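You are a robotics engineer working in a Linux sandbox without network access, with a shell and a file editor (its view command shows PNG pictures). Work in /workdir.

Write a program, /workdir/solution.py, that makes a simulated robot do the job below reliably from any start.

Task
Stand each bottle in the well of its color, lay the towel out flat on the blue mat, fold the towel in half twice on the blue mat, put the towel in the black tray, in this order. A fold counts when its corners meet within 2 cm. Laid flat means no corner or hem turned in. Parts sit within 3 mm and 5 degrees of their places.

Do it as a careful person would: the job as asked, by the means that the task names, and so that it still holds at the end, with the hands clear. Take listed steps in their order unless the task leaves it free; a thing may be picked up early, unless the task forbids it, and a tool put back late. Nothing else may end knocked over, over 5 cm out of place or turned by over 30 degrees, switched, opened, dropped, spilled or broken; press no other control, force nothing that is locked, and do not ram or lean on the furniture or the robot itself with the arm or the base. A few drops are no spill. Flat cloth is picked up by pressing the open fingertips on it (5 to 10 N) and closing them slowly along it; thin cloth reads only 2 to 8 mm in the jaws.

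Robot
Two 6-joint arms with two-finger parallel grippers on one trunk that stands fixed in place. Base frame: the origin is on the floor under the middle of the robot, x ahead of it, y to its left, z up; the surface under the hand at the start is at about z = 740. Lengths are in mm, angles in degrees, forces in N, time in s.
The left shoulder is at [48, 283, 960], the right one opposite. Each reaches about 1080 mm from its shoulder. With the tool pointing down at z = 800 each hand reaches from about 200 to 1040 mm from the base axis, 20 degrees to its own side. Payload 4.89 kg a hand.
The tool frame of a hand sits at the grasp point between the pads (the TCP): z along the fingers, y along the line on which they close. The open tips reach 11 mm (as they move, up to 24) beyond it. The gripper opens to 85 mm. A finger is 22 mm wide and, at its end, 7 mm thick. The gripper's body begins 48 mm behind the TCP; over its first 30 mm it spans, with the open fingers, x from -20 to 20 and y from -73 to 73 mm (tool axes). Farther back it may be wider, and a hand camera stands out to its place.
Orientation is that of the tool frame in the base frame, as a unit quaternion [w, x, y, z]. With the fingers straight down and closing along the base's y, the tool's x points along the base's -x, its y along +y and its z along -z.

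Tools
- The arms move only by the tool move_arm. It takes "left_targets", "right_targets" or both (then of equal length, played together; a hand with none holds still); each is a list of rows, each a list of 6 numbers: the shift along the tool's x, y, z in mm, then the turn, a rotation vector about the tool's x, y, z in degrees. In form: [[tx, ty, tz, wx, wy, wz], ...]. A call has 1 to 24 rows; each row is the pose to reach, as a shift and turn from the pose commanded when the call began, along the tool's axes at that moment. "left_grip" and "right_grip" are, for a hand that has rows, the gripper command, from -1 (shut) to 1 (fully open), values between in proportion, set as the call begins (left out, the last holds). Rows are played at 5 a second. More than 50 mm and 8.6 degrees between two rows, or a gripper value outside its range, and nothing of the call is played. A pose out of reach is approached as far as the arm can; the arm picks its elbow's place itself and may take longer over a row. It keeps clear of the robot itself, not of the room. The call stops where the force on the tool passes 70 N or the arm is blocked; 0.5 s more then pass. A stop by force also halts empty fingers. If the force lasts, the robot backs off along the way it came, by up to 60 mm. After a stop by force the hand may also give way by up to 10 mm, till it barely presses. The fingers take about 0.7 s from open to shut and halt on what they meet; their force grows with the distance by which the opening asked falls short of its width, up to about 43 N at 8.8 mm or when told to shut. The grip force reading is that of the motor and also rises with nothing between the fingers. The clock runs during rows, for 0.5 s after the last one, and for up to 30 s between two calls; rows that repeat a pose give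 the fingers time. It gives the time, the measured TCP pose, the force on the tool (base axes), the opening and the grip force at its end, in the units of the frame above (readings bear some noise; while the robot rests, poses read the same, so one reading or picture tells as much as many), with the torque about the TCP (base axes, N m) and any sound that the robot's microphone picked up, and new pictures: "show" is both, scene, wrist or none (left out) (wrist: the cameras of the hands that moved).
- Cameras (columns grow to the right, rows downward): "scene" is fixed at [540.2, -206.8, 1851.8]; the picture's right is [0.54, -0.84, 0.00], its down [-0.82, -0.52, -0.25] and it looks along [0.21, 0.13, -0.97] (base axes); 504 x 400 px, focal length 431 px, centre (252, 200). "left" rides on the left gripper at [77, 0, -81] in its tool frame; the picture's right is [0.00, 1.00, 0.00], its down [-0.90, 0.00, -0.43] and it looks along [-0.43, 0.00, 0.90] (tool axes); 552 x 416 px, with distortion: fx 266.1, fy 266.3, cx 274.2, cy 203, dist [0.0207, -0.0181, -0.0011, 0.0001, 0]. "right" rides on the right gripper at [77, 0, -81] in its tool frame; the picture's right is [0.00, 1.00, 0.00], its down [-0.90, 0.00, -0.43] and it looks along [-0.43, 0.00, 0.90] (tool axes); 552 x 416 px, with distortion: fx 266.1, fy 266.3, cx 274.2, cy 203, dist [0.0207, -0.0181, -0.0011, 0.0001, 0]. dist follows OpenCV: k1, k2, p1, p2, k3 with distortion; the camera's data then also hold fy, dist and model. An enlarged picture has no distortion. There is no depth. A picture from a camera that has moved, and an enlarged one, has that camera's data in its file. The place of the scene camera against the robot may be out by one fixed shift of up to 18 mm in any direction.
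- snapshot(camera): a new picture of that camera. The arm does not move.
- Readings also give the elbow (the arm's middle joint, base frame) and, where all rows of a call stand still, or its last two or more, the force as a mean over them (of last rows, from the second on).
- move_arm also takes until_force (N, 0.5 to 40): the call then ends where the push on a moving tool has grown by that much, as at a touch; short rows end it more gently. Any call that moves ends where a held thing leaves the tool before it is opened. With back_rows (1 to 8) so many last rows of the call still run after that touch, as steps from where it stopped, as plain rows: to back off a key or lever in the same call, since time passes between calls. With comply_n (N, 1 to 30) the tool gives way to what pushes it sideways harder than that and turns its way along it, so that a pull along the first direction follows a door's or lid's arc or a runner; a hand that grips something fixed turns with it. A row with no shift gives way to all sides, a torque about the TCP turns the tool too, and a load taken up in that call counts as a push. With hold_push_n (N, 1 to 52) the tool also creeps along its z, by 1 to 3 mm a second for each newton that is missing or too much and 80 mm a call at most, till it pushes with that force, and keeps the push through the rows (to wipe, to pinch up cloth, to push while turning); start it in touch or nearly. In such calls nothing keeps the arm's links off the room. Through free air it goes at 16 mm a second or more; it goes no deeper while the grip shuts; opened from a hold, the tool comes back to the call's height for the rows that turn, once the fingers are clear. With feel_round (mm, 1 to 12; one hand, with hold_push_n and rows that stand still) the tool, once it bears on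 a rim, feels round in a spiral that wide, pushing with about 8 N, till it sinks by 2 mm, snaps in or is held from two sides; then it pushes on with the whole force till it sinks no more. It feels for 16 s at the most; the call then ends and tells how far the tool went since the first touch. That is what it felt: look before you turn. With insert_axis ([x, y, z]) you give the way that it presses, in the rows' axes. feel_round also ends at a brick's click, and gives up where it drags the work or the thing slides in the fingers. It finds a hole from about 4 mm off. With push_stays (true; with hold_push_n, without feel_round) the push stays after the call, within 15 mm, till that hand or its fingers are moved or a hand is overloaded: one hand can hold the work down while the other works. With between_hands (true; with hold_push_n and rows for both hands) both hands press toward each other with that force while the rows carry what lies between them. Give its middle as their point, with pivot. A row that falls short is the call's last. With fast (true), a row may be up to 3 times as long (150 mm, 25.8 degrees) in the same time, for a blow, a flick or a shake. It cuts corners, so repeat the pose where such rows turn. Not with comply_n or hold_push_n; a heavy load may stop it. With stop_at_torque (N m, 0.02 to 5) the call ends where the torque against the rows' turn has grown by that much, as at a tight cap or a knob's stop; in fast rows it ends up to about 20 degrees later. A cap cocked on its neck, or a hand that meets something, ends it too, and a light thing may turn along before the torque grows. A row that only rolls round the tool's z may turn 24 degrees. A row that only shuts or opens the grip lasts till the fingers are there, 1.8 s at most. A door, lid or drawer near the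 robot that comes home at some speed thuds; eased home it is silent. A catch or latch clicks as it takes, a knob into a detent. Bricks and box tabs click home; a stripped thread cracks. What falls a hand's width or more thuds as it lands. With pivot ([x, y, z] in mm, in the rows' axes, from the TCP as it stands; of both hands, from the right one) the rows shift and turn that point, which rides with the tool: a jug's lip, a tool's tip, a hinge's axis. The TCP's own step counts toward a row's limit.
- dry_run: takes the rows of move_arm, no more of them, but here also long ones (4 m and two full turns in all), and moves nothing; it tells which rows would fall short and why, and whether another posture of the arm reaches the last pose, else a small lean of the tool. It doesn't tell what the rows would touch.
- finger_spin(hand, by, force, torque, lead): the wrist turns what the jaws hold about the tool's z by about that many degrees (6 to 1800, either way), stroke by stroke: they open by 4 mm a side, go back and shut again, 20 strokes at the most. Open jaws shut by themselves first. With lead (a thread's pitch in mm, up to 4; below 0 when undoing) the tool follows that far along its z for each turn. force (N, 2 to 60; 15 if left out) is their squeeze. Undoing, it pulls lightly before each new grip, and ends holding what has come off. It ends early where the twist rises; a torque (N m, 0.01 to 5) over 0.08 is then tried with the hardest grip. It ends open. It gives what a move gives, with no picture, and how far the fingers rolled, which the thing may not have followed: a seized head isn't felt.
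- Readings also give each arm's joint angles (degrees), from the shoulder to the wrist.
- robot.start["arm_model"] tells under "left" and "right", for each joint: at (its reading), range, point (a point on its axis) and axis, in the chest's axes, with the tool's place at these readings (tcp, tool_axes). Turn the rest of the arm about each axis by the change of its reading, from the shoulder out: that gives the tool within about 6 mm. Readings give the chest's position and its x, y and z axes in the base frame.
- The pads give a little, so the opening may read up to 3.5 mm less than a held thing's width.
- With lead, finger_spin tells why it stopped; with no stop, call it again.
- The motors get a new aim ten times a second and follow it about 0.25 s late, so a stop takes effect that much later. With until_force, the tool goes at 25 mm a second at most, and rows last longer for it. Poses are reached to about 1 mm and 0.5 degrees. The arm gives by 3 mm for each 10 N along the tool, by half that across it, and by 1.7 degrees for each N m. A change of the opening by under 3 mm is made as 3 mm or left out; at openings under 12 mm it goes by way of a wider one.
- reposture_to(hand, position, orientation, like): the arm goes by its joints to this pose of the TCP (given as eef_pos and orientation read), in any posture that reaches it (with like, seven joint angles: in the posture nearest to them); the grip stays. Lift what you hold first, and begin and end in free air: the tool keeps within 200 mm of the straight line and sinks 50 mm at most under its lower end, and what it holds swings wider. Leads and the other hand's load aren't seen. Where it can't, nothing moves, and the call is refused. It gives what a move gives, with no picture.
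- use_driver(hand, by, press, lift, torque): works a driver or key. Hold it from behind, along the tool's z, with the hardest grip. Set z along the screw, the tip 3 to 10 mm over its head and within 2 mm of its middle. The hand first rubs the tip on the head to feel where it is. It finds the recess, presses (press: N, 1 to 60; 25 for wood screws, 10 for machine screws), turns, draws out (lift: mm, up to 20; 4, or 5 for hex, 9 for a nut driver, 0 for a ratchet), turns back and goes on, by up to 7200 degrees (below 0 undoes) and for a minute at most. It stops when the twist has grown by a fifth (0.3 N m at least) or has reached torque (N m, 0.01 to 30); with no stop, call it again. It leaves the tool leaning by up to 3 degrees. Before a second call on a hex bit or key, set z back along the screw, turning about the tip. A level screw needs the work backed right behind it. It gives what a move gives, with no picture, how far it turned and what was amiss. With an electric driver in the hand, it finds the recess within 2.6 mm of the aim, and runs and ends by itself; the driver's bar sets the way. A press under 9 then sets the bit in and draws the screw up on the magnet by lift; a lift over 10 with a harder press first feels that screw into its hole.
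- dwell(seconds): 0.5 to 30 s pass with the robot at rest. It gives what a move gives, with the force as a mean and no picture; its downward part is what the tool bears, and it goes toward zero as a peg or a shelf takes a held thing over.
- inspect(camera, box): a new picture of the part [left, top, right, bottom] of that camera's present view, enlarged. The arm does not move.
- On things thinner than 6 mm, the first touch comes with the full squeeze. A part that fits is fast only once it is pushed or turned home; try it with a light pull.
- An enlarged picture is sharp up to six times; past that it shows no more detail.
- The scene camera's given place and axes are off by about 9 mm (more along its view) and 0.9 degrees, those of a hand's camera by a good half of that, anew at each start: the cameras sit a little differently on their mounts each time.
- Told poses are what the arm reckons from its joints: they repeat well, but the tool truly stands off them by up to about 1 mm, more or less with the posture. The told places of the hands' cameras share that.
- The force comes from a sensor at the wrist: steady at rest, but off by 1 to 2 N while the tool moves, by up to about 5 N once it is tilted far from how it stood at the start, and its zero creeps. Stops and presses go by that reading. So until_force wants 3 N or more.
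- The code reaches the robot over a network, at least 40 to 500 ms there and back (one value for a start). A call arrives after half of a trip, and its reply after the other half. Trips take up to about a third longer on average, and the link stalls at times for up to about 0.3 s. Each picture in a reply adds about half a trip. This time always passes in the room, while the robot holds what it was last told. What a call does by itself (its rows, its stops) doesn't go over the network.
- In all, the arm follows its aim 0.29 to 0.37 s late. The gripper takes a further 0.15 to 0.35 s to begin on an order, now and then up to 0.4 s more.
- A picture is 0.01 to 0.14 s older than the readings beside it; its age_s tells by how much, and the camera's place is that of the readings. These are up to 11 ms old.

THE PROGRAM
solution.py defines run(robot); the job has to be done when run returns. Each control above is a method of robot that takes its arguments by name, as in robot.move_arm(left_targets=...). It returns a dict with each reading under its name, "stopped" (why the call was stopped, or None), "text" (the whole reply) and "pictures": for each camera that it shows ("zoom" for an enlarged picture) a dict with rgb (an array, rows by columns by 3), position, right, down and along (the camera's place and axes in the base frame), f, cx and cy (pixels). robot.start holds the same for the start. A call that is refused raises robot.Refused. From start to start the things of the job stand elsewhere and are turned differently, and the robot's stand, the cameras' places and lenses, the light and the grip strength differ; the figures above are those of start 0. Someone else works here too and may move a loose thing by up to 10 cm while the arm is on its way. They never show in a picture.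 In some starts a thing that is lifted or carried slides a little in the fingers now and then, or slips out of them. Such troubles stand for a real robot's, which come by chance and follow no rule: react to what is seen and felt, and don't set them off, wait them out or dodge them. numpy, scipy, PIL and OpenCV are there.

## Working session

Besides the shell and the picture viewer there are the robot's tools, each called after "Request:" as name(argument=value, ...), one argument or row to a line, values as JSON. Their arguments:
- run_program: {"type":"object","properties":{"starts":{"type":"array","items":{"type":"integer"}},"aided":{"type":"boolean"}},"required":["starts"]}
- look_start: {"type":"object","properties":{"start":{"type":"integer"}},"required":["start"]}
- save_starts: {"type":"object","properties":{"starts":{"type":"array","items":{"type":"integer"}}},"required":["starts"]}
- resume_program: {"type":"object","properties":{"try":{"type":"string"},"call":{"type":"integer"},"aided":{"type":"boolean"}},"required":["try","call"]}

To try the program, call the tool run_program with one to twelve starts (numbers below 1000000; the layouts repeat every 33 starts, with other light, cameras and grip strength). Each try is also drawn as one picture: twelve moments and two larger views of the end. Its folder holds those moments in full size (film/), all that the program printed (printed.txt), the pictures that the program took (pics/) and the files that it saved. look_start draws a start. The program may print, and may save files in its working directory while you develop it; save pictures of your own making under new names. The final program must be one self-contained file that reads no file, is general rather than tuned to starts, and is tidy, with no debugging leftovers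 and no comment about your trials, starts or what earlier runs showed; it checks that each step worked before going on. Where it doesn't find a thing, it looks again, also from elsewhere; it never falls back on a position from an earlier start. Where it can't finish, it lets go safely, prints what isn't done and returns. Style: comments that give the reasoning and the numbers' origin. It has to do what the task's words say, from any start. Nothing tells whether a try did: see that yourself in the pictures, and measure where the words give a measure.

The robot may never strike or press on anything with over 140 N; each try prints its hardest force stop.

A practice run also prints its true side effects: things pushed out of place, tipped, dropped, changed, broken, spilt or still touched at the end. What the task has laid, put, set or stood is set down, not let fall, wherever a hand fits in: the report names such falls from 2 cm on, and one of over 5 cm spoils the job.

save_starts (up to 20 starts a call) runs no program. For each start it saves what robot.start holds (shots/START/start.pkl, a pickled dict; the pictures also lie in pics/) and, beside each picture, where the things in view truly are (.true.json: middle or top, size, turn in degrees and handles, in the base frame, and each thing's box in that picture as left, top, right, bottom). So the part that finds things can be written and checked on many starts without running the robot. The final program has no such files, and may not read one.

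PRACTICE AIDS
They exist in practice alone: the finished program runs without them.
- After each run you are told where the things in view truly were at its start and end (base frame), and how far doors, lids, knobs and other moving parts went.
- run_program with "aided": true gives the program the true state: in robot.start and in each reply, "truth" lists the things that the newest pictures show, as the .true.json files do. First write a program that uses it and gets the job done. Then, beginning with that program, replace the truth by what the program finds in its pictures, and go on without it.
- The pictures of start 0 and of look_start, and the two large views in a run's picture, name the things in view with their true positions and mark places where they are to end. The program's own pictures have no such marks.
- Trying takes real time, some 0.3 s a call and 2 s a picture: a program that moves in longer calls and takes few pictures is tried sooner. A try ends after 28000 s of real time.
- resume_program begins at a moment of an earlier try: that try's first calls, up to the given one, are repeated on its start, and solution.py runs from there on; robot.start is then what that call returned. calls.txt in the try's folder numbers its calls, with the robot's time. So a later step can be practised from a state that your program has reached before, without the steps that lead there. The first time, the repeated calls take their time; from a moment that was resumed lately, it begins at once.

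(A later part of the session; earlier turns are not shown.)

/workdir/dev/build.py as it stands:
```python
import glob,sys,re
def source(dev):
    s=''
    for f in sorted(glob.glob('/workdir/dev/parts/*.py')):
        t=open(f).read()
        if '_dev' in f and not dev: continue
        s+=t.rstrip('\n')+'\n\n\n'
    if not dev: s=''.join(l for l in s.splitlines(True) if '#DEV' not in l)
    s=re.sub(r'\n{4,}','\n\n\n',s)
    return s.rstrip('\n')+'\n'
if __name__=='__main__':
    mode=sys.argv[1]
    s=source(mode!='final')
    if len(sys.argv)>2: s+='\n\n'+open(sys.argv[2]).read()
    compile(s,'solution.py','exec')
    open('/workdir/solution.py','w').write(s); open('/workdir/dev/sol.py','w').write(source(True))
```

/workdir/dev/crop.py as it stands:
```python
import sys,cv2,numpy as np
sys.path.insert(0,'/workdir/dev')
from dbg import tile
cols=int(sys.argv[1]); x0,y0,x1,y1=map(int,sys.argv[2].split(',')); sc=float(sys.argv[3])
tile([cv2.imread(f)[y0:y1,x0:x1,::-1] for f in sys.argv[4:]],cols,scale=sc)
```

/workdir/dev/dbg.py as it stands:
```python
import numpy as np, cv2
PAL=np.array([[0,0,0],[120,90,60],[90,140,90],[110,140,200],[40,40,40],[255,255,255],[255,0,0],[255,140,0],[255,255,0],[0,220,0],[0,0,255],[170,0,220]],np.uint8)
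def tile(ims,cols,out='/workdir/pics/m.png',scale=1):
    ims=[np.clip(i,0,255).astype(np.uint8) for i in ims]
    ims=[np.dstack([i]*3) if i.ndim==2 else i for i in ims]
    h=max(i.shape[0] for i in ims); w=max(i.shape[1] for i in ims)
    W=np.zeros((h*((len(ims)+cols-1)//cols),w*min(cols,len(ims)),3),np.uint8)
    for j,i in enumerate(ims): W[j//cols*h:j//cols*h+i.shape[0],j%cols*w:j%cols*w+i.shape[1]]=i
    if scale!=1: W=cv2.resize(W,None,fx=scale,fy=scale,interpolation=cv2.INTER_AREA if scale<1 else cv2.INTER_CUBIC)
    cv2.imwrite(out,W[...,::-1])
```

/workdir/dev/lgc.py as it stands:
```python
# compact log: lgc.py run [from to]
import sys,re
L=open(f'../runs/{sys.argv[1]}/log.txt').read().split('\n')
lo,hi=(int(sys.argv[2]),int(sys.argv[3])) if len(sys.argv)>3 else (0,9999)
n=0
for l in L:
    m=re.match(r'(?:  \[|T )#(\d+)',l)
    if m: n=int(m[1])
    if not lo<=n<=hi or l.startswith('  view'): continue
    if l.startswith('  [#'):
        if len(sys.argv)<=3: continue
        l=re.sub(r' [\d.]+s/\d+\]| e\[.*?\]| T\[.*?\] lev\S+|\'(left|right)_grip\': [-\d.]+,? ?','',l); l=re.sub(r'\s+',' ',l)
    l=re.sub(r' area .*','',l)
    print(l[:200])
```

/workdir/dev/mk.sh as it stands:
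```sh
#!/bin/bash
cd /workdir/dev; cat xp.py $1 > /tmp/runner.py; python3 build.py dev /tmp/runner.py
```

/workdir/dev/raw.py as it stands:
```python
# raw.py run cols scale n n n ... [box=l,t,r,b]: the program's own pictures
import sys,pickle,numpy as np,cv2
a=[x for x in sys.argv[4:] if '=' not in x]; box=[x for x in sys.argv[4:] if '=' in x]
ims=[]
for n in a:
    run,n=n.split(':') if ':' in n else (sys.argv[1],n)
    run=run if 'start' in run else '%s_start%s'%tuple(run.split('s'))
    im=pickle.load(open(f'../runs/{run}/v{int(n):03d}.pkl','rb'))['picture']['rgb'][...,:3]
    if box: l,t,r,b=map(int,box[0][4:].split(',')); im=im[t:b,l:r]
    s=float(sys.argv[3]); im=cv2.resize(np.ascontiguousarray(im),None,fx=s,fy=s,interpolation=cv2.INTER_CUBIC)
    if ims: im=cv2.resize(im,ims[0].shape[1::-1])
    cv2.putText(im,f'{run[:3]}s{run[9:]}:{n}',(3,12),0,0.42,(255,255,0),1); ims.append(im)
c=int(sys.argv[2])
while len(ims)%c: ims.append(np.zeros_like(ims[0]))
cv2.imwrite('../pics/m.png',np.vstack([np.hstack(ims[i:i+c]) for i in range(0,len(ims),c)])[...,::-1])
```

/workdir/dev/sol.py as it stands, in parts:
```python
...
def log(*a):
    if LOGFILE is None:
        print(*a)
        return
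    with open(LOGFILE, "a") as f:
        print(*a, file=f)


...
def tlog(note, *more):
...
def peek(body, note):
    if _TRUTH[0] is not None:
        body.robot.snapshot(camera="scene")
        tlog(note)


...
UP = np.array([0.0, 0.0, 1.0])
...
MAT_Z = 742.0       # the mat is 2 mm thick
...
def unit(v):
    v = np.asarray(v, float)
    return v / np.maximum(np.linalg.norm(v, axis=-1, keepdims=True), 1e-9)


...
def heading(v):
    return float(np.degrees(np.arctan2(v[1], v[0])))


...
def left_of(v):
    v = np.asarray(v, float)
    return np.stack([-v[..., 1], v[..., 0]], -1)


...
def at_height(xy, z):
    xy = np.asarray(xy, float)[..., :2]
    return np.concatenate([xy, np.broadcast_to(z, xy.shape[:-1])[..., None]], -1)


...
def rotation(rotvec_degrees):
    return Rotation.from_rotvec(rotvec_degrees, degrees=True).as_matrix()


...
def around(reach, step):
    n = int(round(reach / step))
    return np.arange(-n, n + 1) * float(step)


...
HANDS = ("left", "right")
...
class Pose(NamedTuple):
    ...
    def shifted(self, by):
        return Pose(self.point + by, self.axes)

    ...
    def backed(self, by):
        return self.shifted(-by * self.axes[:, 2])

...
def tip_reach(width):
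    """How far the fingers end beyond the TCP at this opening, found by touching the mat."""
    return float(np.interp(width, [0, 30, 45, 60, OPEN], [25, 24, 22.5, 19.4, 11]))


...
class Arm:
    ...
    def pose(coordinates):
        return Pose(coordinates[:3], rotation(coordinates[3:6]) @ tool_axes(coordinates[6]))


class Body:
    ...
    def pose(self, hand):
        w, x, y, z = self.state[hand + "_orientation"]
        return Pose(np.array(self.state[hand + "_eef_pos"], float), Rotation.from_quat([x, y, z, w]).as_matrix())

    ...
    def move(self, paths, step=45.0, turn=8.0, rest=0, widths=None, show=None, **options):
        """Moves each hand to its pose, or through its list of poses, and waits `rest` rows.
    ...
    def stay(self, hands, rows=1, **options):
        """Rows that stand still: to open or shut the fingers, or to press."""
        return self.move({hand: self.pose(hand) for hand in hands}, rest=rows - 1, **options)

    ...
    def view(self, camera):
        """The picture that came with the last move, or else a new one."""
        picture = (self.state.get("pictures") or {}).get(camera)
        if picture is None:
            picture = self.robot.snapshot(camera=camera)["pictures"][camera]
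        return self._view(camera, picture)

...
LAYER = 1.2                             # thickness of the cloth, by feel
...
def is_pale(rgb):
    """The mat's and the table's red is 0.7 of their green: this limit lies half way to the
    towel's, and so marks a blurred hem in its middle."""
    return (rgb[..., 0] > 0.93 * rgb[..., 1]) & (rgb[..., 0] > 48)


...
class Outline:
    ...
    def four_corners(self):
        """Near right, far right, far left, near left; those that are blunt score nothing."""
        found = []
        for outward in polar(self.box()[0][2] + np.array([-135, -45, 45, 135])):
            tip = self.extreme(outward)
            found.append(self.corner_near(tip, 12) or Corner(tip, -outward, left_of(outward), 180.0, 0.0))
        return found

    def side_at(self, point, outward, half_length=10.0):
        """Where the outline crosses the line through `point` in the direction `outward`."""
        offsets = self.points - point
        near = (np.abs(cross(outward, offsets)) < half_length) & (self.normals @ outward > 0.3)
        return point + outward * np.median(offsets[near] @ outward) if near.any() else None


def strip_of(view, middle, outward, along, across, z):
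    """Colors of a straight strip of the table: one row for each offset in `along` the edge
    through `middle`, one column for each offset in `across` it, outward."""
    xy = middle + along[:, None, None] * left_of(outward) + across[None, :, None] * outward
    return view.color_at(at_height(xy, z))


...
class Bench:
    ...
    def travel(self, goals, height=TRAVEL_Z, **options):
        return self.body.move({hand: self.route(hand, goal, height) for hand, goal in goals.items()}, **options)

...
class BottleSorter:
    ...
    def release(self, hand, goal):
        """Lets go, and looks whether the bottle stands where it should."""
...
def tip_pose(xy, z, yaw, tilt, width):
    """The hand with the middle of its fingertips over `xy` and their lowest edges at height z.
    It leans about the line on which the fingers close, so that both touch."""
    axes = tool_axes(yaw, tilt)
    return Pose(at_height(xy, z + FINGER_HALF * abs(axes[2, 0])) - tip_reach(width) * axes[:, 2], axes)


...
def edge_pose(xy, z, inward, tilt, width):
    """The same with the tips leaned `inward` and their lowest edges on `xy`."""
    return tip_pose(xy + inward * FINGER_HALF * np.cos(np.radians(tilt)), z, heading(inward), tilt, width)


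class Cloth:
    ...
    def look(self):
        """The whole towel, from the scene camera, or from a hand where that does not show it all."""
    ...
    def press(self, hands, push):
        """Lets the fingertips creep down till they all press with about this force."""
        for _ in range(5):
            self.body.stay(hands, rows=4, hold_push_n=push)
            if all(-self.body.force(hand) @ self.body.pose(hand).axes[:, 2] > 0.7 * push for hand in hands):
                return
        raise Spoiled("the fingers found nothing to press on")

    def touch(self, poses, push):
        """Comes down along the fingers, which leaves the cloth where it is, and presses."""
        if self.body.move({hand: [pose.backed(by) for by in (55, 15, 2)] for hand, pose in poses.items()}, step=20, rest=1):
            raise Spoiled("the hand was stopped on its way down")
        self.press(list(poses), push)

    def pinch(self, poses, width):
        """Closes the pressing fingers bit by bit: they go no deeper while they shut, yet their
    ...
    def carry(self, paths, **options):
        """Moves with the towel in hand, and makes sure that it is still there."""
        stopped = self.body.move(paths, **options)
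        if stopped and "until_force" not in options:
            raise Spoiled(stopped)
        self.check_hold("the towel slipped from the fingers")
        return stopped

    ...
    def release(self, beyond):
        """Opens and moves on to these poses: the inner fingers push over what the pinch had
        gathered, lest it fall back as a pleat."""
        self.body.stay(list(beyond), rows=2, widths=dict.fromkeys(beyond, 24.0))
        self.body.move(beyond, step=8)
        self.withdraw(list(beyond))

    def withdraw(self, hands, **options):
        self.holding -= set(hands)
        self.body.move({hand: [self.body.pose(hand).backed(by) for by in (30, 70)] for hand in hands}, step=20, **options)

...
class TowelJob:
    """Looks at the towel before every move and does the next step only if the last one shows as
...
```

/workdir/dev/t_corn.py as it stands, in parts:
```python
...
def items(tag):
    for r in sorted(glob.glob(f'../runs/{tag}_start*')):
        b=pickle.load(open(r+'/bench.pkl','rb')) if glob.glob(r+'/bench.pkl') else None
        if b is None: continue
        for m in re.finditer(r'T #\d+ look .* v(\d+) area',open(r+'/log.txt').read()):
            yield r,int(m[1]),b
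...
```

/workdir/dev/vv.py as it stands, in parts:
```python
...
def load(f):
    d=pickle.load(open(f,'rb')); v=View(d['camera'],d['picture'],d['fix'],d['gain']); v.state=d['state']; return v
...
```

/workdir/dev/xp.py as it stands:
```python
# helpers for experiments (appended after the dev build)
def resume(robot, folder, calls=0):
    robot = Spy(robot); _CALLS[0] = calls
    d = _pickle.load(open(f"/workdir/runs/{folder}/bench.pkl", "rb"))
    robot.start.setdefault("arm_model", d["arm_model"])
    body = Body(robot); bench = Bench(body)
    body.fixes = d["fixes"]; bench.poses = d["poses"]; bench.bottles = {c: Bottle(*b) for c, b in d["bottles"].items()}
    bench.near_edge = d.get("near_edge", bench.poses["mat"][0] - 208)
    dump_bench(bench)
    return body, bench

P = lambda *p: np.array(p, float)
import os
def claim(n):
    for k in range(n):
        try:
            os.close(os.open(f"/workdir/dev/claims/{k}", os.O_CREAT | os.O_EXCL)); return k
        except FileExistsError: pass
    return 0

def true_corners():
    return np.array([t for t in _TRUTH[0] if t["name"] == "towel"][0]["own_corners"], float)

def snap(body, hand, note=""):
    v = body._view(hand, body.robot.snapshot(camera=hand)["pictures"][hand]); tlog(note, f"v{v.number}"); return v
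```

View /workdir/pics/m.png

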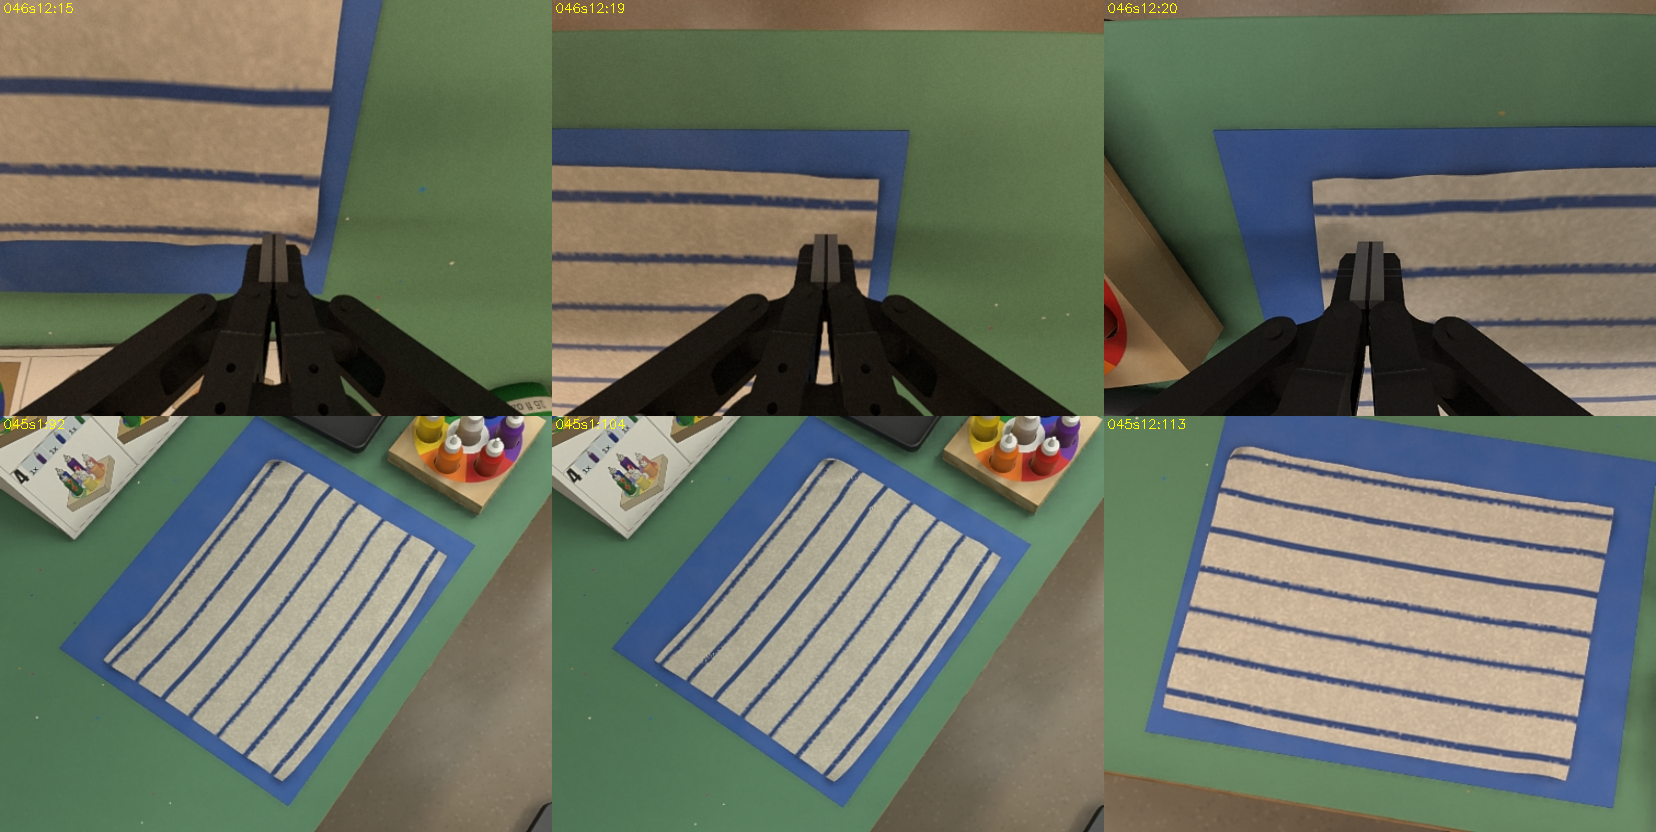

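```bash
cd /workdir/dev; cat > r2.py <<'E'
def hem_and_stripe(view, hem, outward, half=30.0):
    across = np.arange(-50, 25, 0.25)
    share = is_pale(strip_of(view, hem, outward, around(half, 1.0), across, MAT_Z + 1.5 * LAYER)).mean(0)
    edge = across[np.flatnonzero(share > 0.5)[-1]]
    band = (across > edge - 42) & (across < edge - 4)
    blue = np.where(band, 1 - share, 0)
    k = np.convolve(blue, np.ones(24), "same").argmax()
    near = np.abs(across - across[k]) < 7
    return edge, float((blue * near) @ across / max((blue * near).sum(), 1e-6))

def fold2(job, W=45.0, tilt=32.0, want=6.0, roll=0.0, high=14.0, aim=1.0, push=5.0, WL=45.0, inset=12.0):
    cloth, body, bench, f = job.cloth, job.cloth.body, job.bench, job.folder
    log("variant", dict(W=W, tilt=tilt, want=want, roll=roll, high=high, aim=aim, push=push, WL=WL))
    outline = cloth.look()
    nr, fr, fl, nl = (c.point for c in outline.four_corners())
    along = -left_of(unit(nl - nr + fl - fr)); middle = (nr + fr + fl + nl) / 4
    hem, fold = outline.side_at(middle, -along), outline.side_at(middle, along)
    poses = {"right": edge_pose(hem, MAT_Z, along, tilt, W), "left": tip_pose(fold - inset * along, MAT_Z + 2 * LAYER, heading(along), 0, WL)}
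    bench.travel({h: p.backed(70) for h, p in poses.items()}, height=920.0, widths={"right": W, "left": WL}, rest=1)
    body.move({"right": edge_pose(hem, MAT_Z + 25, along, tilt, W)}, step=15, rest=2, show="wrist")
    e0, s0 = hem_and_stripe(body.view("right"), hem, -along); log("hem", e0, "stripe", s0, e0 - s0)
    cloth.touch({"left": poses["left"]}, push)
    e, s = hem_and_stripe(body.view("right"), hem, -along); log("pressed: hem", e, "stripe", s, e - s)
    for _ in range(4):
        strip = (e - s) - (e0 - s0)
        if strip > want - 1.5: break
        body.move({"left": body.pose("left").shifted(at_height(along * (want - strip + 2), 0.0))}, step=3, rest=1, hold_push_n=push)
        e, s = hem_and_stripe(body.view("right"), hem, -along); tlog("strip", e, s, (e - s) - (e0 - s0))
    hem = hem - e * along
    body.move({"right": [edge_pose(hem + aim * along, MAT_Z + LAYER / 2, along, tilt, W).backed(b) for b in (15, 2)]}, step=10, rest=1)
    cloth.press(HANDS, 8.0); snap(body, "right", "touch")
    cloth.holding |= set(HANDS)
    for k in np.linspace(1, 0, int(np.ceil(max(W, WL) / 14)) + 1)[1:]:
        body.stay(HANDS, hold_push_n=8.0, widths={"right": W * k, "left": WL * k})
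    snap(body, "right", "pinched")
    now = {h: body.pose(h) for h in HANDS}
    mid = np.mean([p.tip for p in now.values()], 0); square = rotation(-heading(along) * UP)
    def at(h, station, r):
        axes = rotation([r, 0, 0]) @ square @ now[h].axes
        return Pose(station + at_height(square @ (now[h].tip - mid), 0.0) - tip_reach(0) * axes[:, 2], axes)
    st = lambda y, z: at_height(cloth.mat + [-85, -20 + y], MAT_Z + z)
    way = lambda *s: {h: [at(h, p, r) for p, r in s] for h in HANDS}
    cloth.carry(way((at_height(mid, MAT_Z + 110), 0), (st(235, 215), 0)), step=22, rest=4)
    peek(body, "hanging")
    cloth.carry(way((st(222, 170), 0), (st(110, 75 + high / 3), roll * 0.6), (st(45, 14 + high), roll), (st(0, high), roll)), step=16, rest=1)
    peek(body, "down"); snap(body, "right", "down")
    if roll:
        body.stay(HANDS, rows=2, widths=dict.fromkeys(HANDS, 20.0)); peek(body, "opened")
        cloth.withdraw(HANDS)
    else:
        cloth.release({h: p[0] for h, p in way((st(-30, 14), 0)).items()})
    cloth.look()

def run(robot):
    body, bench = resume(robot, "044_start12", 168)
    job = TowelJob(bench)
    V = [dict(), dict(roll=50, high=24)]
    try: fold2(job, **V[claim(len(V))])
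    except Spoiled as e: log("SPOILED", e)
E
rm -f claims/*; ./mk.sh r2.py
```

```text
(no output)
```

Request:
resume_program(
  try="044_start12",
  call=168,
  aided=true,
)

```text
start 12: the program ran to its end; ended at 481 s after 34 calls; force stops 0; side effects: none; picture: runs/047_start12/film.png
truly, at the start (base frame, mm): color wheel caddy middle [693.0, -364.0, 758.0], turned 13.0 degrees; white squeeze bottle middle [786.0, 2.0, 798.0], turned 166.0 degrees; red squeeze bottle middle [925.0, 39.0, 798.0], turned 22.0 degrees; orange squeeze bottle middle [830.0, -162.0, 798.0], turned 179.0 degrees; yellow squeeze bottle middle [913.0, -148.0, 798.0], turned 59.0 degrees; green squeeze bottle middle [679.0, 35.0, 798.0], turned 78.0 degrees; blue squeeze bottle middle [773.0, -81.0, 798.0], turned 124.0 degrees; purple squeeze bottle middle [910.0, -52.0, 798.0], turned -178.0 degrees; towel middle [826.0, 359.0, 760.0], its own corners [[809.0, 337.0, 753.0], [912.0, 256.0, 758.0], [873.0, 362.0, 758.0], [728.0, 466.0, 741.0]], 27% lying open; blue mat top [815.0, -15.0, 742.0], turned -90.0 degrees; linen tray top [925.0, -398.0, 744.0], turned -96.0 degrees; black tray middle [925.0, -398.0, 752.0], turned -96.0 degrees
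truly, at the end (base frame, mm): color wheel caddy middle [693.0, -364.0, 758.0], turned 13.0 degrees; white squeeze bottle middle [693.0, -365.0, 804.0], turned 166.0 degrees; red squeeze bottle middle [709.0, -312.0, 804.0], turned 92.0 degrees; orange squeeze bottle middle [747.0, -351.0, 804.0], turned -161.0 degrees; yellow squeeze bottle middle [731.0, -405.0, 804.0], turned 59.0 degrees; green squeeze bottle middle [678.0, -416.0, 804.0], turned 62.0 degrees; blue squeeze bottle middle [640.0, -377.0, 804.0], turned 134.0 degrees; purple squeeze bottle middle [656.0, -324.0, 804.0], turned 147.0 degrees; towel middle [741.0, 44.0, 753.0], its own corners [[634.0, 94.0, 743.0], [789.0, 143.0, 743.0], [664.0, 141.0, 752.0], [636.0, 104.0, 746.0]], 32% lying open; blue mat top [815.0, -15.0, 742.0], turned -90.0 degrees; linen tray top [925.0, -398.0, 744.0], turned -96.0 degrees
```

Request:
resume_program(
  try="044_start12",
  call=168,
  aided=true,
)

```text
start 12: the program ran to its end; ended at 472 s after 26 calls; force stops 0; side effects: drop towel is still touched; picture: runs/048_start12/film.png
truly, at the start (base frame, mm): color wheel caddy middle [693.0, -364.0, 758.0], turned 13.0 degrees; white squeeze bottle middle [786.0, 2.0, 798.0], turned 166.0 degrees; red squeeze bottle middle [925.0, 39.0, 798.0], turned 22.0 degrees; orange squeeze bottle middle [830.0, -162.0, 798.0], turned 179.0 degrees; yellow squeeze bottle middle [913.0, -148.0, 798.0], turned 59.0 degrees; green squeeze bottle middle [679.0, 35.0, 798.0], turned 78.0 degrees; blue squeeze bottle middle [773.0, -81.0, 798.0], turned 124.0 degrees; purple squeeze bottle middle [910.0, -52.0, 798.0], turned -178.0 degrees; towel middle [826.0, 359.0, 760.0],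 its own corners [[809.0, 337.0, 753.0], [912.0, 256.0, 758.0], [873.0, 362.0, 758.0], [728.0, 466.0, 741.0]], 27% lying open; blue mat top [815.0, -15.0, 742.0], turned -90.0 degrees; linen tray top [925.0, -398.0, 744.0], turned -96.0 degrees; black tray middle [925.0, -398.0, 752.0], turned -96.0 degrees
truly, at the end (base frame, mm): color wheel caddy middle [693.0, -364.0, 758.0], turned 13.0 degrees; white squeeze bottle middle [693.0, -365.0, 804.0], turned 166.0 degrees; red squeeze bottle middle [709.0, -312.0, 804.0], turned 92.0 degrees; orange squeeze bottle middle [747.0, -351.0, 804.0], turned -161.0 degrees; yellow squeeze bottle middle [731.0, -405.0, 804.0], turned 59.0 degrees; green squeeze bottle middle [678.0, -416.0, 804.0], turned 62.0 degrees; blue squeeze bottle middle [640.0, -377.0, 804.0], turned 134.0 degrees; purple squeeze bottle middle [656.0, -324.0, 804.0], turned 147.0 degrees; towel middle [747.0, 119.0, 765.0], its own corners [[656.0, 166.0, 743.0], [771.0, 152.0, 743.0], [713.0, 196.0, 746.0], [675.0, 187.0, 743.0]], 27% lying open; blue mat top [815.0, -15.0, 742.0], turned -90.0 degrees; linen tray top [925.0, -398.0, 744.0], turned -96.0 degrees; leaflet middle [1192.0, -4.0, 873.0], turned -85.0 degrees
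```

```bash
cd /workdir/dev; cat > last.sh <<'E'
#!/bin/bash
# last.sh n: compact logs of the last n tries
for r in $(ls ../runs | tail -$1); do echo "-- $r"; python3 lgc.py $r | grep -v "^near" | sed -E 's/ d01.* max/ max/' | cut -c1-170; cat ../runs/$r/printed.txt | tail -5; done
E
chmod +x last.sh; ./last.sh 2
```

```text
-- 047_start12
variant {'W': 45.0, 'tilt': 32.0, 'want': 6.0, 'roll': 0.0, 'high': 14.0, 'aim': 1.0, 'push': 5.0, 'WL': 45.0}
T #170 look [[649, -198, 747], [652, -201, 743], [651, 194, 743], [646, 193, 744]] 0.51 755.0 max 395 v2
hem -1.75 stripe -26.2087962962963 24.4587962962963
pressed: hem -1.5 stripe -26.040273556231 24.540273556231
T #177 strip [[650, -198, 747], [652, -201, 743], [651, 194, 743], [646, 191, 745]] 0.51 754.0 max 395 -4.0 -26.62007874015748 -1.8387175561388176
T #179 strip [[651, -195, 747], [652, -201, 743], [651, 194, 743], [648, 188, 745]] 0.51 752.0 max 395 -5.25 -17.259174311926603 -12.449621984369696
T #181 strip [[656, -183, 747], [655, -191, 743], [653, 185, 743], [651, 178, 745]] 0.51 766.0 max 376 -25.75 -35.48738965952081 -14.721406636775491
T #183 strip [[667, -170, 747], [665, -178, 743], [657, 169, 743], [656, 162, 745]] 0.49 781.0 max 347 -45.75 -50.0 -20.2087962962963
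T #186 touch [[667, -170, 747], [665, -178, 743], [657, 169, 743], [656, 162, 745]] 0.49 770.0 max 347 v9
T #191 pinched [[679, -166, 748], [672, -178, 743], [659, 153, 743], [658, 136, 745]] 0.45 778.0 max 331 v10
T #193 hanging [[652, 189, 790], [790, 136, 743], [713, 189, 743], [663, 190, 790]] 0.11 980.0 max 155
T #195 down [[641, 114, 743], [790, 141, 743], [676, 158, 750], [650, 127, 745]] 0.29 785.0 max 151
T #196 down [[641, 115, 743], [790, 141, 743], [676, 158, 750], [650, 127, 745]] 0.29 785.0 max 151 v11
T #202 look [[634, 94, 743], [789, 143, 743], [664, 141, 752], [636, 104, 746]] 0.32 784.0 max 163 v13

-- 048_start12
variant {'W': 45.0, 'tilt': 32.0, 'want': 6.0, 'roll': 50, 'high': 24, 'aim': 1.0, 'push': 5.0, 'WL': 45.0}
T #170 look [[649, -198, 747], [652, -201, 743], [651, 194, 743], [646, 193, 744]] 0.51 755.0 max 395 v2
hem -1.5 stripe -25.98221949724096 24.48221949724096
pressed: hem -1.75 stripe -26.163009888751542 24.413009888751542
T #177 strip [[650, -197, 747], [652, -201, 743], [651, 194, 743], [646, 192, 745]] 0.51 754.0 max 395 -4.0 -26.67452830188679 -1.8076911953541668
T #179 strip [[651, -194, 747], [652, -201, 743], [651, 194, 743], [648, 188, 745]] 0.51 752.0 max 395 -5.75 -18.00170068027211 -12.23051881696885
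T #181 strip [[657, -182, 747], [655, -191, 743], [652, 184, 743], [649, 178, 745]] 0.51 770.0 max 375 -25.75 -34.51311084624553 -15.719108650995427
T #183 strip [[669, -169, 747], [667, -177, 743], [656, 167, 743], [654, 160, 745]] 0.49 781.0 max 344 -44.25 -49.237804878048784 -19.494414619192174
T #186 touch [[669, -168, 747], [667, -177, 743], [656, 167, 743], [655, 160, 745]] 0.49 774.0 max 344 v9
T #191 pinched [[686, -163, 748], [681, -175, 743], [659, 158, 743], [658, 147, 745]] 0.46 775.0 max 334 v10
T #193 hanging [[654, 192, 785], [772, 151, 743], [712, 193, 743], [663, 192, 784]] 0.1 977.0 max 132
SPOILED out of reach
```

```bash
cd /workdir/dev; python3 lgc.py 048_start12 172 183 | cut -c1-140;  python3 lgc.py 048_start12 193 199 | cut -c1-200; python3 raw.py 047s12 3 1.5 3 4 5 6 7 8 box=90,130,460,330
```

```text
 [#172 R[637.2 -2.9 792.5] F[-0.4 -1.5 1.2] w44.9 
hem -1.5 stripe -25.98221949724096 24.48221949724096
 [#173 L[774.6 -1.7 768.5] F[-0.2 0.6 0.8] w44.9 
 [#174 L[774.8 -1.9 765.6] F[-1.6 1.6 5.7] w45.3 {'hold_push_n': 5.0} 
pressed: hem -1.75 stripe -26.163009888751542 24.413009888751542
 [#176 L[781.6 -2.1 765.5] F[-4.5 1.1 5.4] w45.3 {'hold_push_n': 5.0} 
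T #177 strip [[650, -197, 747], [652, -201, 743], [651, 194, 743], [646, 192, 745]] 0.51 754.0 d01 6 d23 6 d03 389 d12 395 max 395 -4.0 -26.
 [#178 L[791.7 -2. 765.5] F[-4.7 0.6 4.9] w45.3 {'hold_push_n': 5.0} 
T #179 strip [[651, -194, 747], [652, -201, 743], [651, 194, 743], [648, 188, 745]] 0.51 752.0 d01 8 d23 7 d03 382 d12 395 max 395 -5.75 -18
 [#180 L[811.6 -2.3 765.4] F[-5. 0.5 6.3] w45.3 {'hold_push_n': 5.0} 
T #181 strip [[657, -182, 747], [655, -191, 743], [652, 184, 743], [649, 178, 745]] 0.51 770.0 d01 10 d23 7 d03 360 d12 375 max 375 -25.75 -
 [#182 L[835.5 -2.2 765.7] F[-3.8 0.3 4.6] w45.3 {'hold_push_n': 5.0} 
T #183 strip [[669, -169, 747], [667, -177, 743], [656, 167, 743], [654, 160, 745]] 0.49 781.0 d01 9 d23 8 d03 329 d12 344 max 344 -44.25 -4
T #193 hanging [[654, 192, 785], [772, 151, 743], [712, 193, 743], [663, 192, 784]] 0.1 977.0 d01 132 d23 64 d03 9 d12 73 max 132
 [#194 L[796.7 28.4 820.9] F[-0.1 1.1 -0.9] w2.8 R[645. 17.7 810.7] F[ 0.6 -1.6 0.8] w2.1 
SPOILED out of reach
```

View /workdir/pics/m.png

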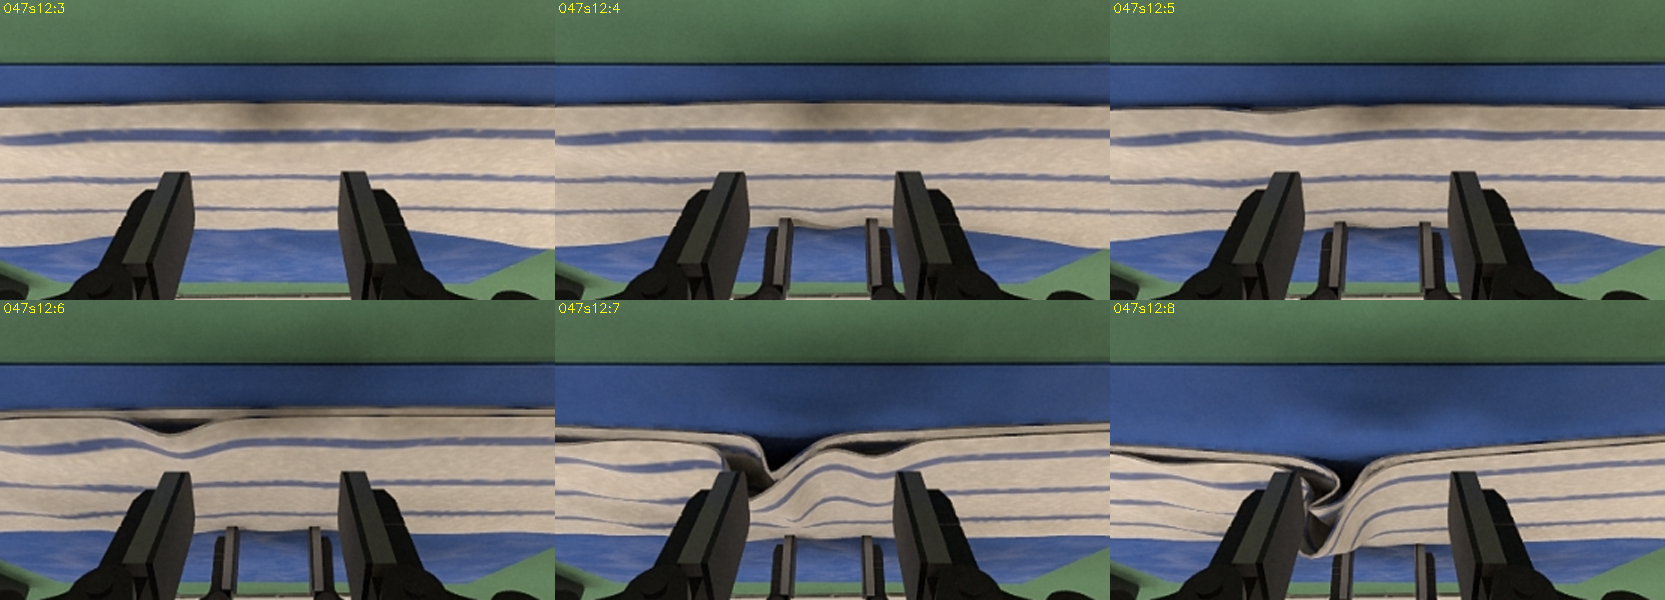

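```bash
cd /workdir/dev; cat > r2.py <<'E'
def fold2(job, W=45.0, tilt=32.0, WL=45.0, inset=7.0, steps=((15, 3), (30, 3), (45, 3)), push=0.0, roll=0, high=14):
    cloth, body, bench, f = job.cloth, job.cloth.body, job.bench, job.folder
    log("variant", dict(W=W, tilt=tilt, steps=steps, WL=WL))
    outline = cloth.look()
    nr, fr, fl, nl = (c.point for c in outline.four_corners())
    along = -left_of(unit(nl - nr + fl - fr)); middle = (nr + fr + fl + nl) / 4
    hem, fold = outline.side_at(middle, -along), outline.side_at(middle, along)
    poses = {"right": edge_pose(hem, MAT_Z, along, tilt, W), "left": tip_pose(fold - inset * along, MAT_Z + 2 * LAYER, heading(along), 0, WL)}
    bench.travel({h: p.backed(70) for h, p in poses.items()}, height=920.0, widths={"right": W, "left": WL}, rest=1)
    body.move({"right": edge_pose(hem, MAT_Z + 35, along, tilt, W)}, step=15, rest=2)
    cloth.pinch({"left": poses["left"]}, WL); snap(body, "right", "left pinched")
    start = body.pose("left")
    for dx, dz in steps:
        body.move({"left": start.shifted(at_height(along * dx, dz))}, step=6, rest=1)
        v = snap(body, "right", f"drag {dx} {dz}")
    cloth.look()

def run(robot):
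    body, bench = resume(robot, "044_start12", 168)
    job = TowelJob(bench)
    V = [dict(steps=((15, 3), (30, 3), (45, 3), (60, 3), (60, 30))), dict(steps=((0, 25), (20, 25), (40, 25), (60, 25), (60, 50)))]
    try: fold2(job, **V[claim(len(V))])
    except Spoiled as e: log("SPOILED", e)
E
rm -f claims/*; ./mk.sh r2.py
```

```text
(no output)
```

Request:
resume_program(
  try="044_start12",
  call=168,
  aided=true,
)

```text
start 12: the program ran to its end; ended at 460 s after 24 calls; force stops 0; side effects: drop towel is still touched; picture: runs/049_start12/film.png
truly, at the start (base frame, mm): color wheel caddy middle [693.0, -364.0, 758.0], turned 13.0 degrees; white squeeze bottle middle [786.0, 2.0, 798.0], turned 166.0 degrees; red squeeze bottle middle [925.0, 39.0, 798.0], turned 22.0 degrees; orange squeeze bottle middle [830.0, -162.0, 798.0], turned 179.0 degrees; yellow squeeze bottle middle [913.0, -148.0, 798.0], turned 59.0 degrees; green squeeze bottle middle [679.0, 35.0, 798.0], turned 78.0 degrees; blue squeeze bottle middle [773.0, -81.0, 798.0], turned 124.0 degrees; purple squeeze bottle middle [910.0, -52.0, 798.0], turned -178.0 degrees; towel middle [826.0, 359.0, 760.0], its own corners [[809.0, 337.0, 753.0], [912.0, 256.0, 758.0], [873.0, 362.0, 758.0], [728.0, 466.0, 741.0]], 27% lying open; blue mat top [815.0, -15.0, 742.0], turned -90.0 degrees; linen tray top [925.0, -398.0, 744.0], turned -96.0 degrees; black tray middle [925.0, -398.0, 752.0], turned -96.0 degrees
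truly, at the end (base frame, mm): color wheel caddy middle [693.0, -364.0, 758.0], turned 13.0 degrees; white squeeze bottle middle [693.0, -365.0, 804.0], turned 166.0 degrees; red squeeze bottle middle [709.0, -312.0, 804.0], turned 92.0 degrees; orange squeeze bottle middle [747.0, -351.0, 804.0], turned -161.0 degrees; yellow squeeze bottle middle [731.0, -405.0, 804.0], turned 59.0 degrees; green squeeze bottle middle [678.0, -416.0, 804.0], turned 62.0 degrees; blue squeeze bottle middle [640.0, -377.0, 804.0], turned 134.0 degrees; purple squeeze bottle middle [656.0, -324.0, 804.0], turned 147.0 degrees; towel middle [757.0, -1.0, 750.0], its own corners [[668.0, -141.0, 748.0], [666.0, -164.0, 743.0], [678.0, 156.0, 743.0], [679.0, 144.0, 745.0]], 44% lying open; blue mat top [815.0, -15.0, 742.0], turned -90.0 degrees; linen tray top [925.0, -398.0, 744.0], turned -96.0 degrees; leaflet middle [1192.0, -4.0, 873.0], turned -85.0 degrees; black tray middle [925.0, -398.0, 752.0], turned -96.0 degrees
```

Request:
resume_program(
  try="044_start12",
  call=168,
  aided=true,
)

```text
start 12: the program ran to its end; ended at 461 s after 24 calls; force stops 0; side effects: drop towel is still touched; picture: runs/050_start12/film.png
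truly, at the start (base frame, mm): color wheel caddy middle [693.0, -364.0, 758.0], turned 13.0 degrees; white squeeze bottle middle [786.0, 2.0, 798.0], turned 166.0 degrees; red squeeze bottle middle [925.0, 39.0, 798.0], turned 22.0 degrees; orange squeeze bottle middle [830.0, -162.0, 798.0], turned 179.0 degrees; yellow squeeze bottle middle [913.0, -148.0, 798.0], turned 59.0 degrees; green squeeze bottle middle [679.0, 35.0, 798.0], turned 78.0 degrees; blue squeeze bottle middle [773.0, -81.0, 798.0], turned 124.0 degrees; purple squeeze bottle middle [910.0, -52.0, 798.0], turned -178.0 degrees; towel middle [826.0, 359.0, 760.0], its own corners [[809.0, 337.0, 753.0], [912.0, 256.0, 758.0], [873.0, 362.0, 758.0], [728.0, 466.0, 741.0]], 27% lying open; blue mat top [815.0, -15.0, 742.0], turned -90.0 degrees; linen tray top [925.0, -398.0, 744.0], turned -96.0 degrees; black tray middle [925.0, -398.0, 752.0], turned -96.0 degrees
truly, at the end (base frame, mm): color wheel caddy middle [693.0, -364.0, 758.0], turned 13.0 degrees; white squeeze bottle middle [693.0, -365.0, 804.0], turned 166.0 degrees; red squeeze bottle middle [709.0, -312.0, 804.0], turned 92.0 degrees; orange squeeze bottle middle [747.0, -351.0, 804.0], turned -161.0 degrees; yellow squeeze bottle middle [731.0, -405.0, 804.0], turned 59.0 degrees; green squeeze bottle middle [678.0, -416.0, 804.0], turned 62.0 degrees; blue squeeze bottle middle [640.0, -377.0, 804.0], turned 134.0 degrees; purple squeeze bottle middle [656.0, -324.0, 804.0], turned 147.0 degrees; towel middle [761.0, -1.0, 756.0], its own corners [[674.0, -139.0, 747.0], [670.0, -155.0, 743.0], [682.0, 148.0, 743.0], [683.0, 138.0, 745.0]], 42% lying open; blue mat top [815.0, -15.0, 742.0], turned -90.0 degrees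; linen tray top [925.0, -398.0, 744.0], turned -96.0 degrees; leaflet middle [1192.0, -4.0, 873.0], turned -85.0 degrees; black tray middle [925.0, -398.0, 752.0], turned -96.0 degrees
```

```bash
cd /workdir/dev; ./last.sh 2;  python3 raw.py 049s12 6 0.8 3 4 5 6 7 8 050s12:3 050s12:4 050s12:5 050s12:6 050s12:7 050s12:8 box=90,90,460,360
```

```text
-- 049_start12
variant {'W': 45.0, 'tilt': 32.0, 'steps': ((15, 3), (30, 3), (45, 3), (60, 3), (60, 30)), 'WL': 45.0}
T #170 look [[649, -198, 747], [652, -201, 743], [651, 194, 743], [646, 193, 744]] 0.51 755.0 max 395 v2
T #179 left pinched [[659, -192, 747], [658, -201, 743], [657, 192, 743], [656, 183, 745]] 0.48 766.0 max 393 v3
T #181 drag 15 3 [[655, -181, 747], [658, -200, 743], [659, 187, 743], [657, 175, 745]] 0.49 779.0 max 387 v4
T #183 drag 30 3 [[656, -167, 748], [658, -191, 743], [662, 178, 743], [662, 165, 745]] 0.47 782.0 max 369 v5
T #185 drag 45 3 [[658, -159, 747], [659, -183, 743], [668, 171, 743], [668, 158, 745]] 0.46 796.0 max 354 v6
T #187 drag 60 3 [[665, -147, 747], [664, -170, 743], [675, 161, 743], [676, 148, 745]] 0.45 796.0 max 331 v7
T #189 drag 60 30 [[668, -141, 748], [666, -165, 743], [677, 157, 743], [679, 144, 745]] 0.44 793.0 max 322 v8
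T #192 look [[668, -141, 748], [666, -164, 743], [678, 156, 743], [679, 144, 745]] 0.44 791.0 max 320 v10

-- 050_start12
variant {'W': 45.0, 'tilt': 32.0, 'steps': ((0, 25), (20, 25), (40, 25), (60, 25), (60, 50)), 'WL': 45.0}
T #170 look [[649, -198, 747], [652, -201, 743], [651, 194, 743], [646, 193, 744]] 0.51 755.0 max 395 v2
T #179 left pinched [[659, -192, 747], [658, -201, 743], [657, 192, 743], [656, 183, 745]] 0.48 766.0 max 393 v3
T #181 drag 0 25 [[659, -187, 747], [659, -200, 743], [657, 191, 743], [656, 182, 745]] 0.48 780.0 max 391 v4
T #183 drag 20 25 [[659, -175, 747], [658, -190, 743], [662, 178, 743], [661, 169, 745]] 0.47 786.0 max 368 v5
T #185 drag 40 25 [[661, -160, 747], [659, -176, 743], [668, 165, 743], [668, 156, 745]] 0.46 796.0 max 341 v6
T #187 drag 60 25 [[667, -146, 747], [663, -162, 743], [676, 153, 743], [677, 143, 745]] 0.44 802.0 max 315 v7
T #189 drag 60 50 [[674, -139, 747], [670, -155, 743], [682, 148, 743], [683, 138, 745]] 0.42 810.0 max 303 v8
T #192 look [[674, -139, 747], [670, -155, 743], [682, 148, 743], [683, 138, 745]] 0.42 809.0 max 303 v10
```

View /workdir/pics/m.png

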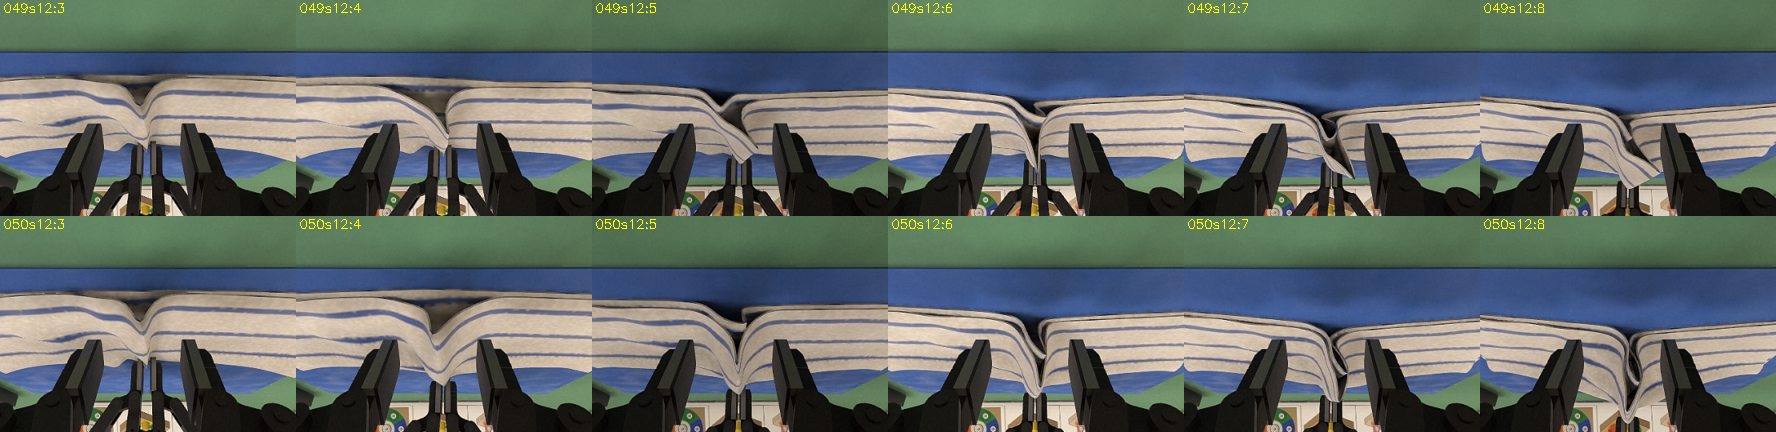

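```bash
cd /workdir/dev; tail -3 ../runs/048_start12/calls.txt | cut -c1-400; grep "#194" ../runs/048_start12/log.txt; python3 - <<'E'
import pickle,numpy as np
d=pickle.load(open('../runs/044_start12/bench.pkl','rb'))
m=d['arm_model']['left']; print(m['at'],m['range']); print(np.round(m['point'])); print(np.round(m['axis'],2)); print(m['tcp'])
E
python3 crop.py 2>/dev/null | head -3; ls ../runs/048_start12/film
```

```text
192 467.6 s move_arm
193 467.7 s snapshot
194 472.2 s move_arm
  [#194 472.2s/181] L[796.7  28.4 820.9] e[-2.2 82.6 38.9] F[-0.1  1.1 -0.9] w2.8 R[645.   17.7 810.7] e[-1.  69.2 31.1] F[ 0.6 -1.6  0.8] w2.1  
[-4.05, 16.45, 0.0, 81.62, 98.07, 89.98, -4.09] [[-170.0, 170.0], [-95.0, 112.0], [0.0, 0.0], [2.0, 164.0], [-66.0, 273.0], [-170.0, 170.0], [-175.0, 175.0]]
[[ 60. 420.   0.]
 [ 70. 282.   0.]
 [ 70. 282.   0.]
 [180. 422. 408.]
 [568. 449. 353.]
 [577. 322. 353.]
 [676. 329. 253.]]
[[ 0.    0.   -1.  ]
 [-0.07  1.    0.  ]
 [ 0.    0.    0.  ]
 [-0.07  1.    0.  ]
 [ 0.07 -1.    0.  ]
 [ 1.    0.07  0.  ]
 [-0.    0.    1.  ]]
[676.4, 329.2, 110.6]
00_426s.png
01_426s.png
02_427s.png
03_427s.png
04_427s.png
05_451s.png
06_451s.png
07_468s.png
08_468s.png
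09_468s.png
10_472s.png
11_472s.png
```

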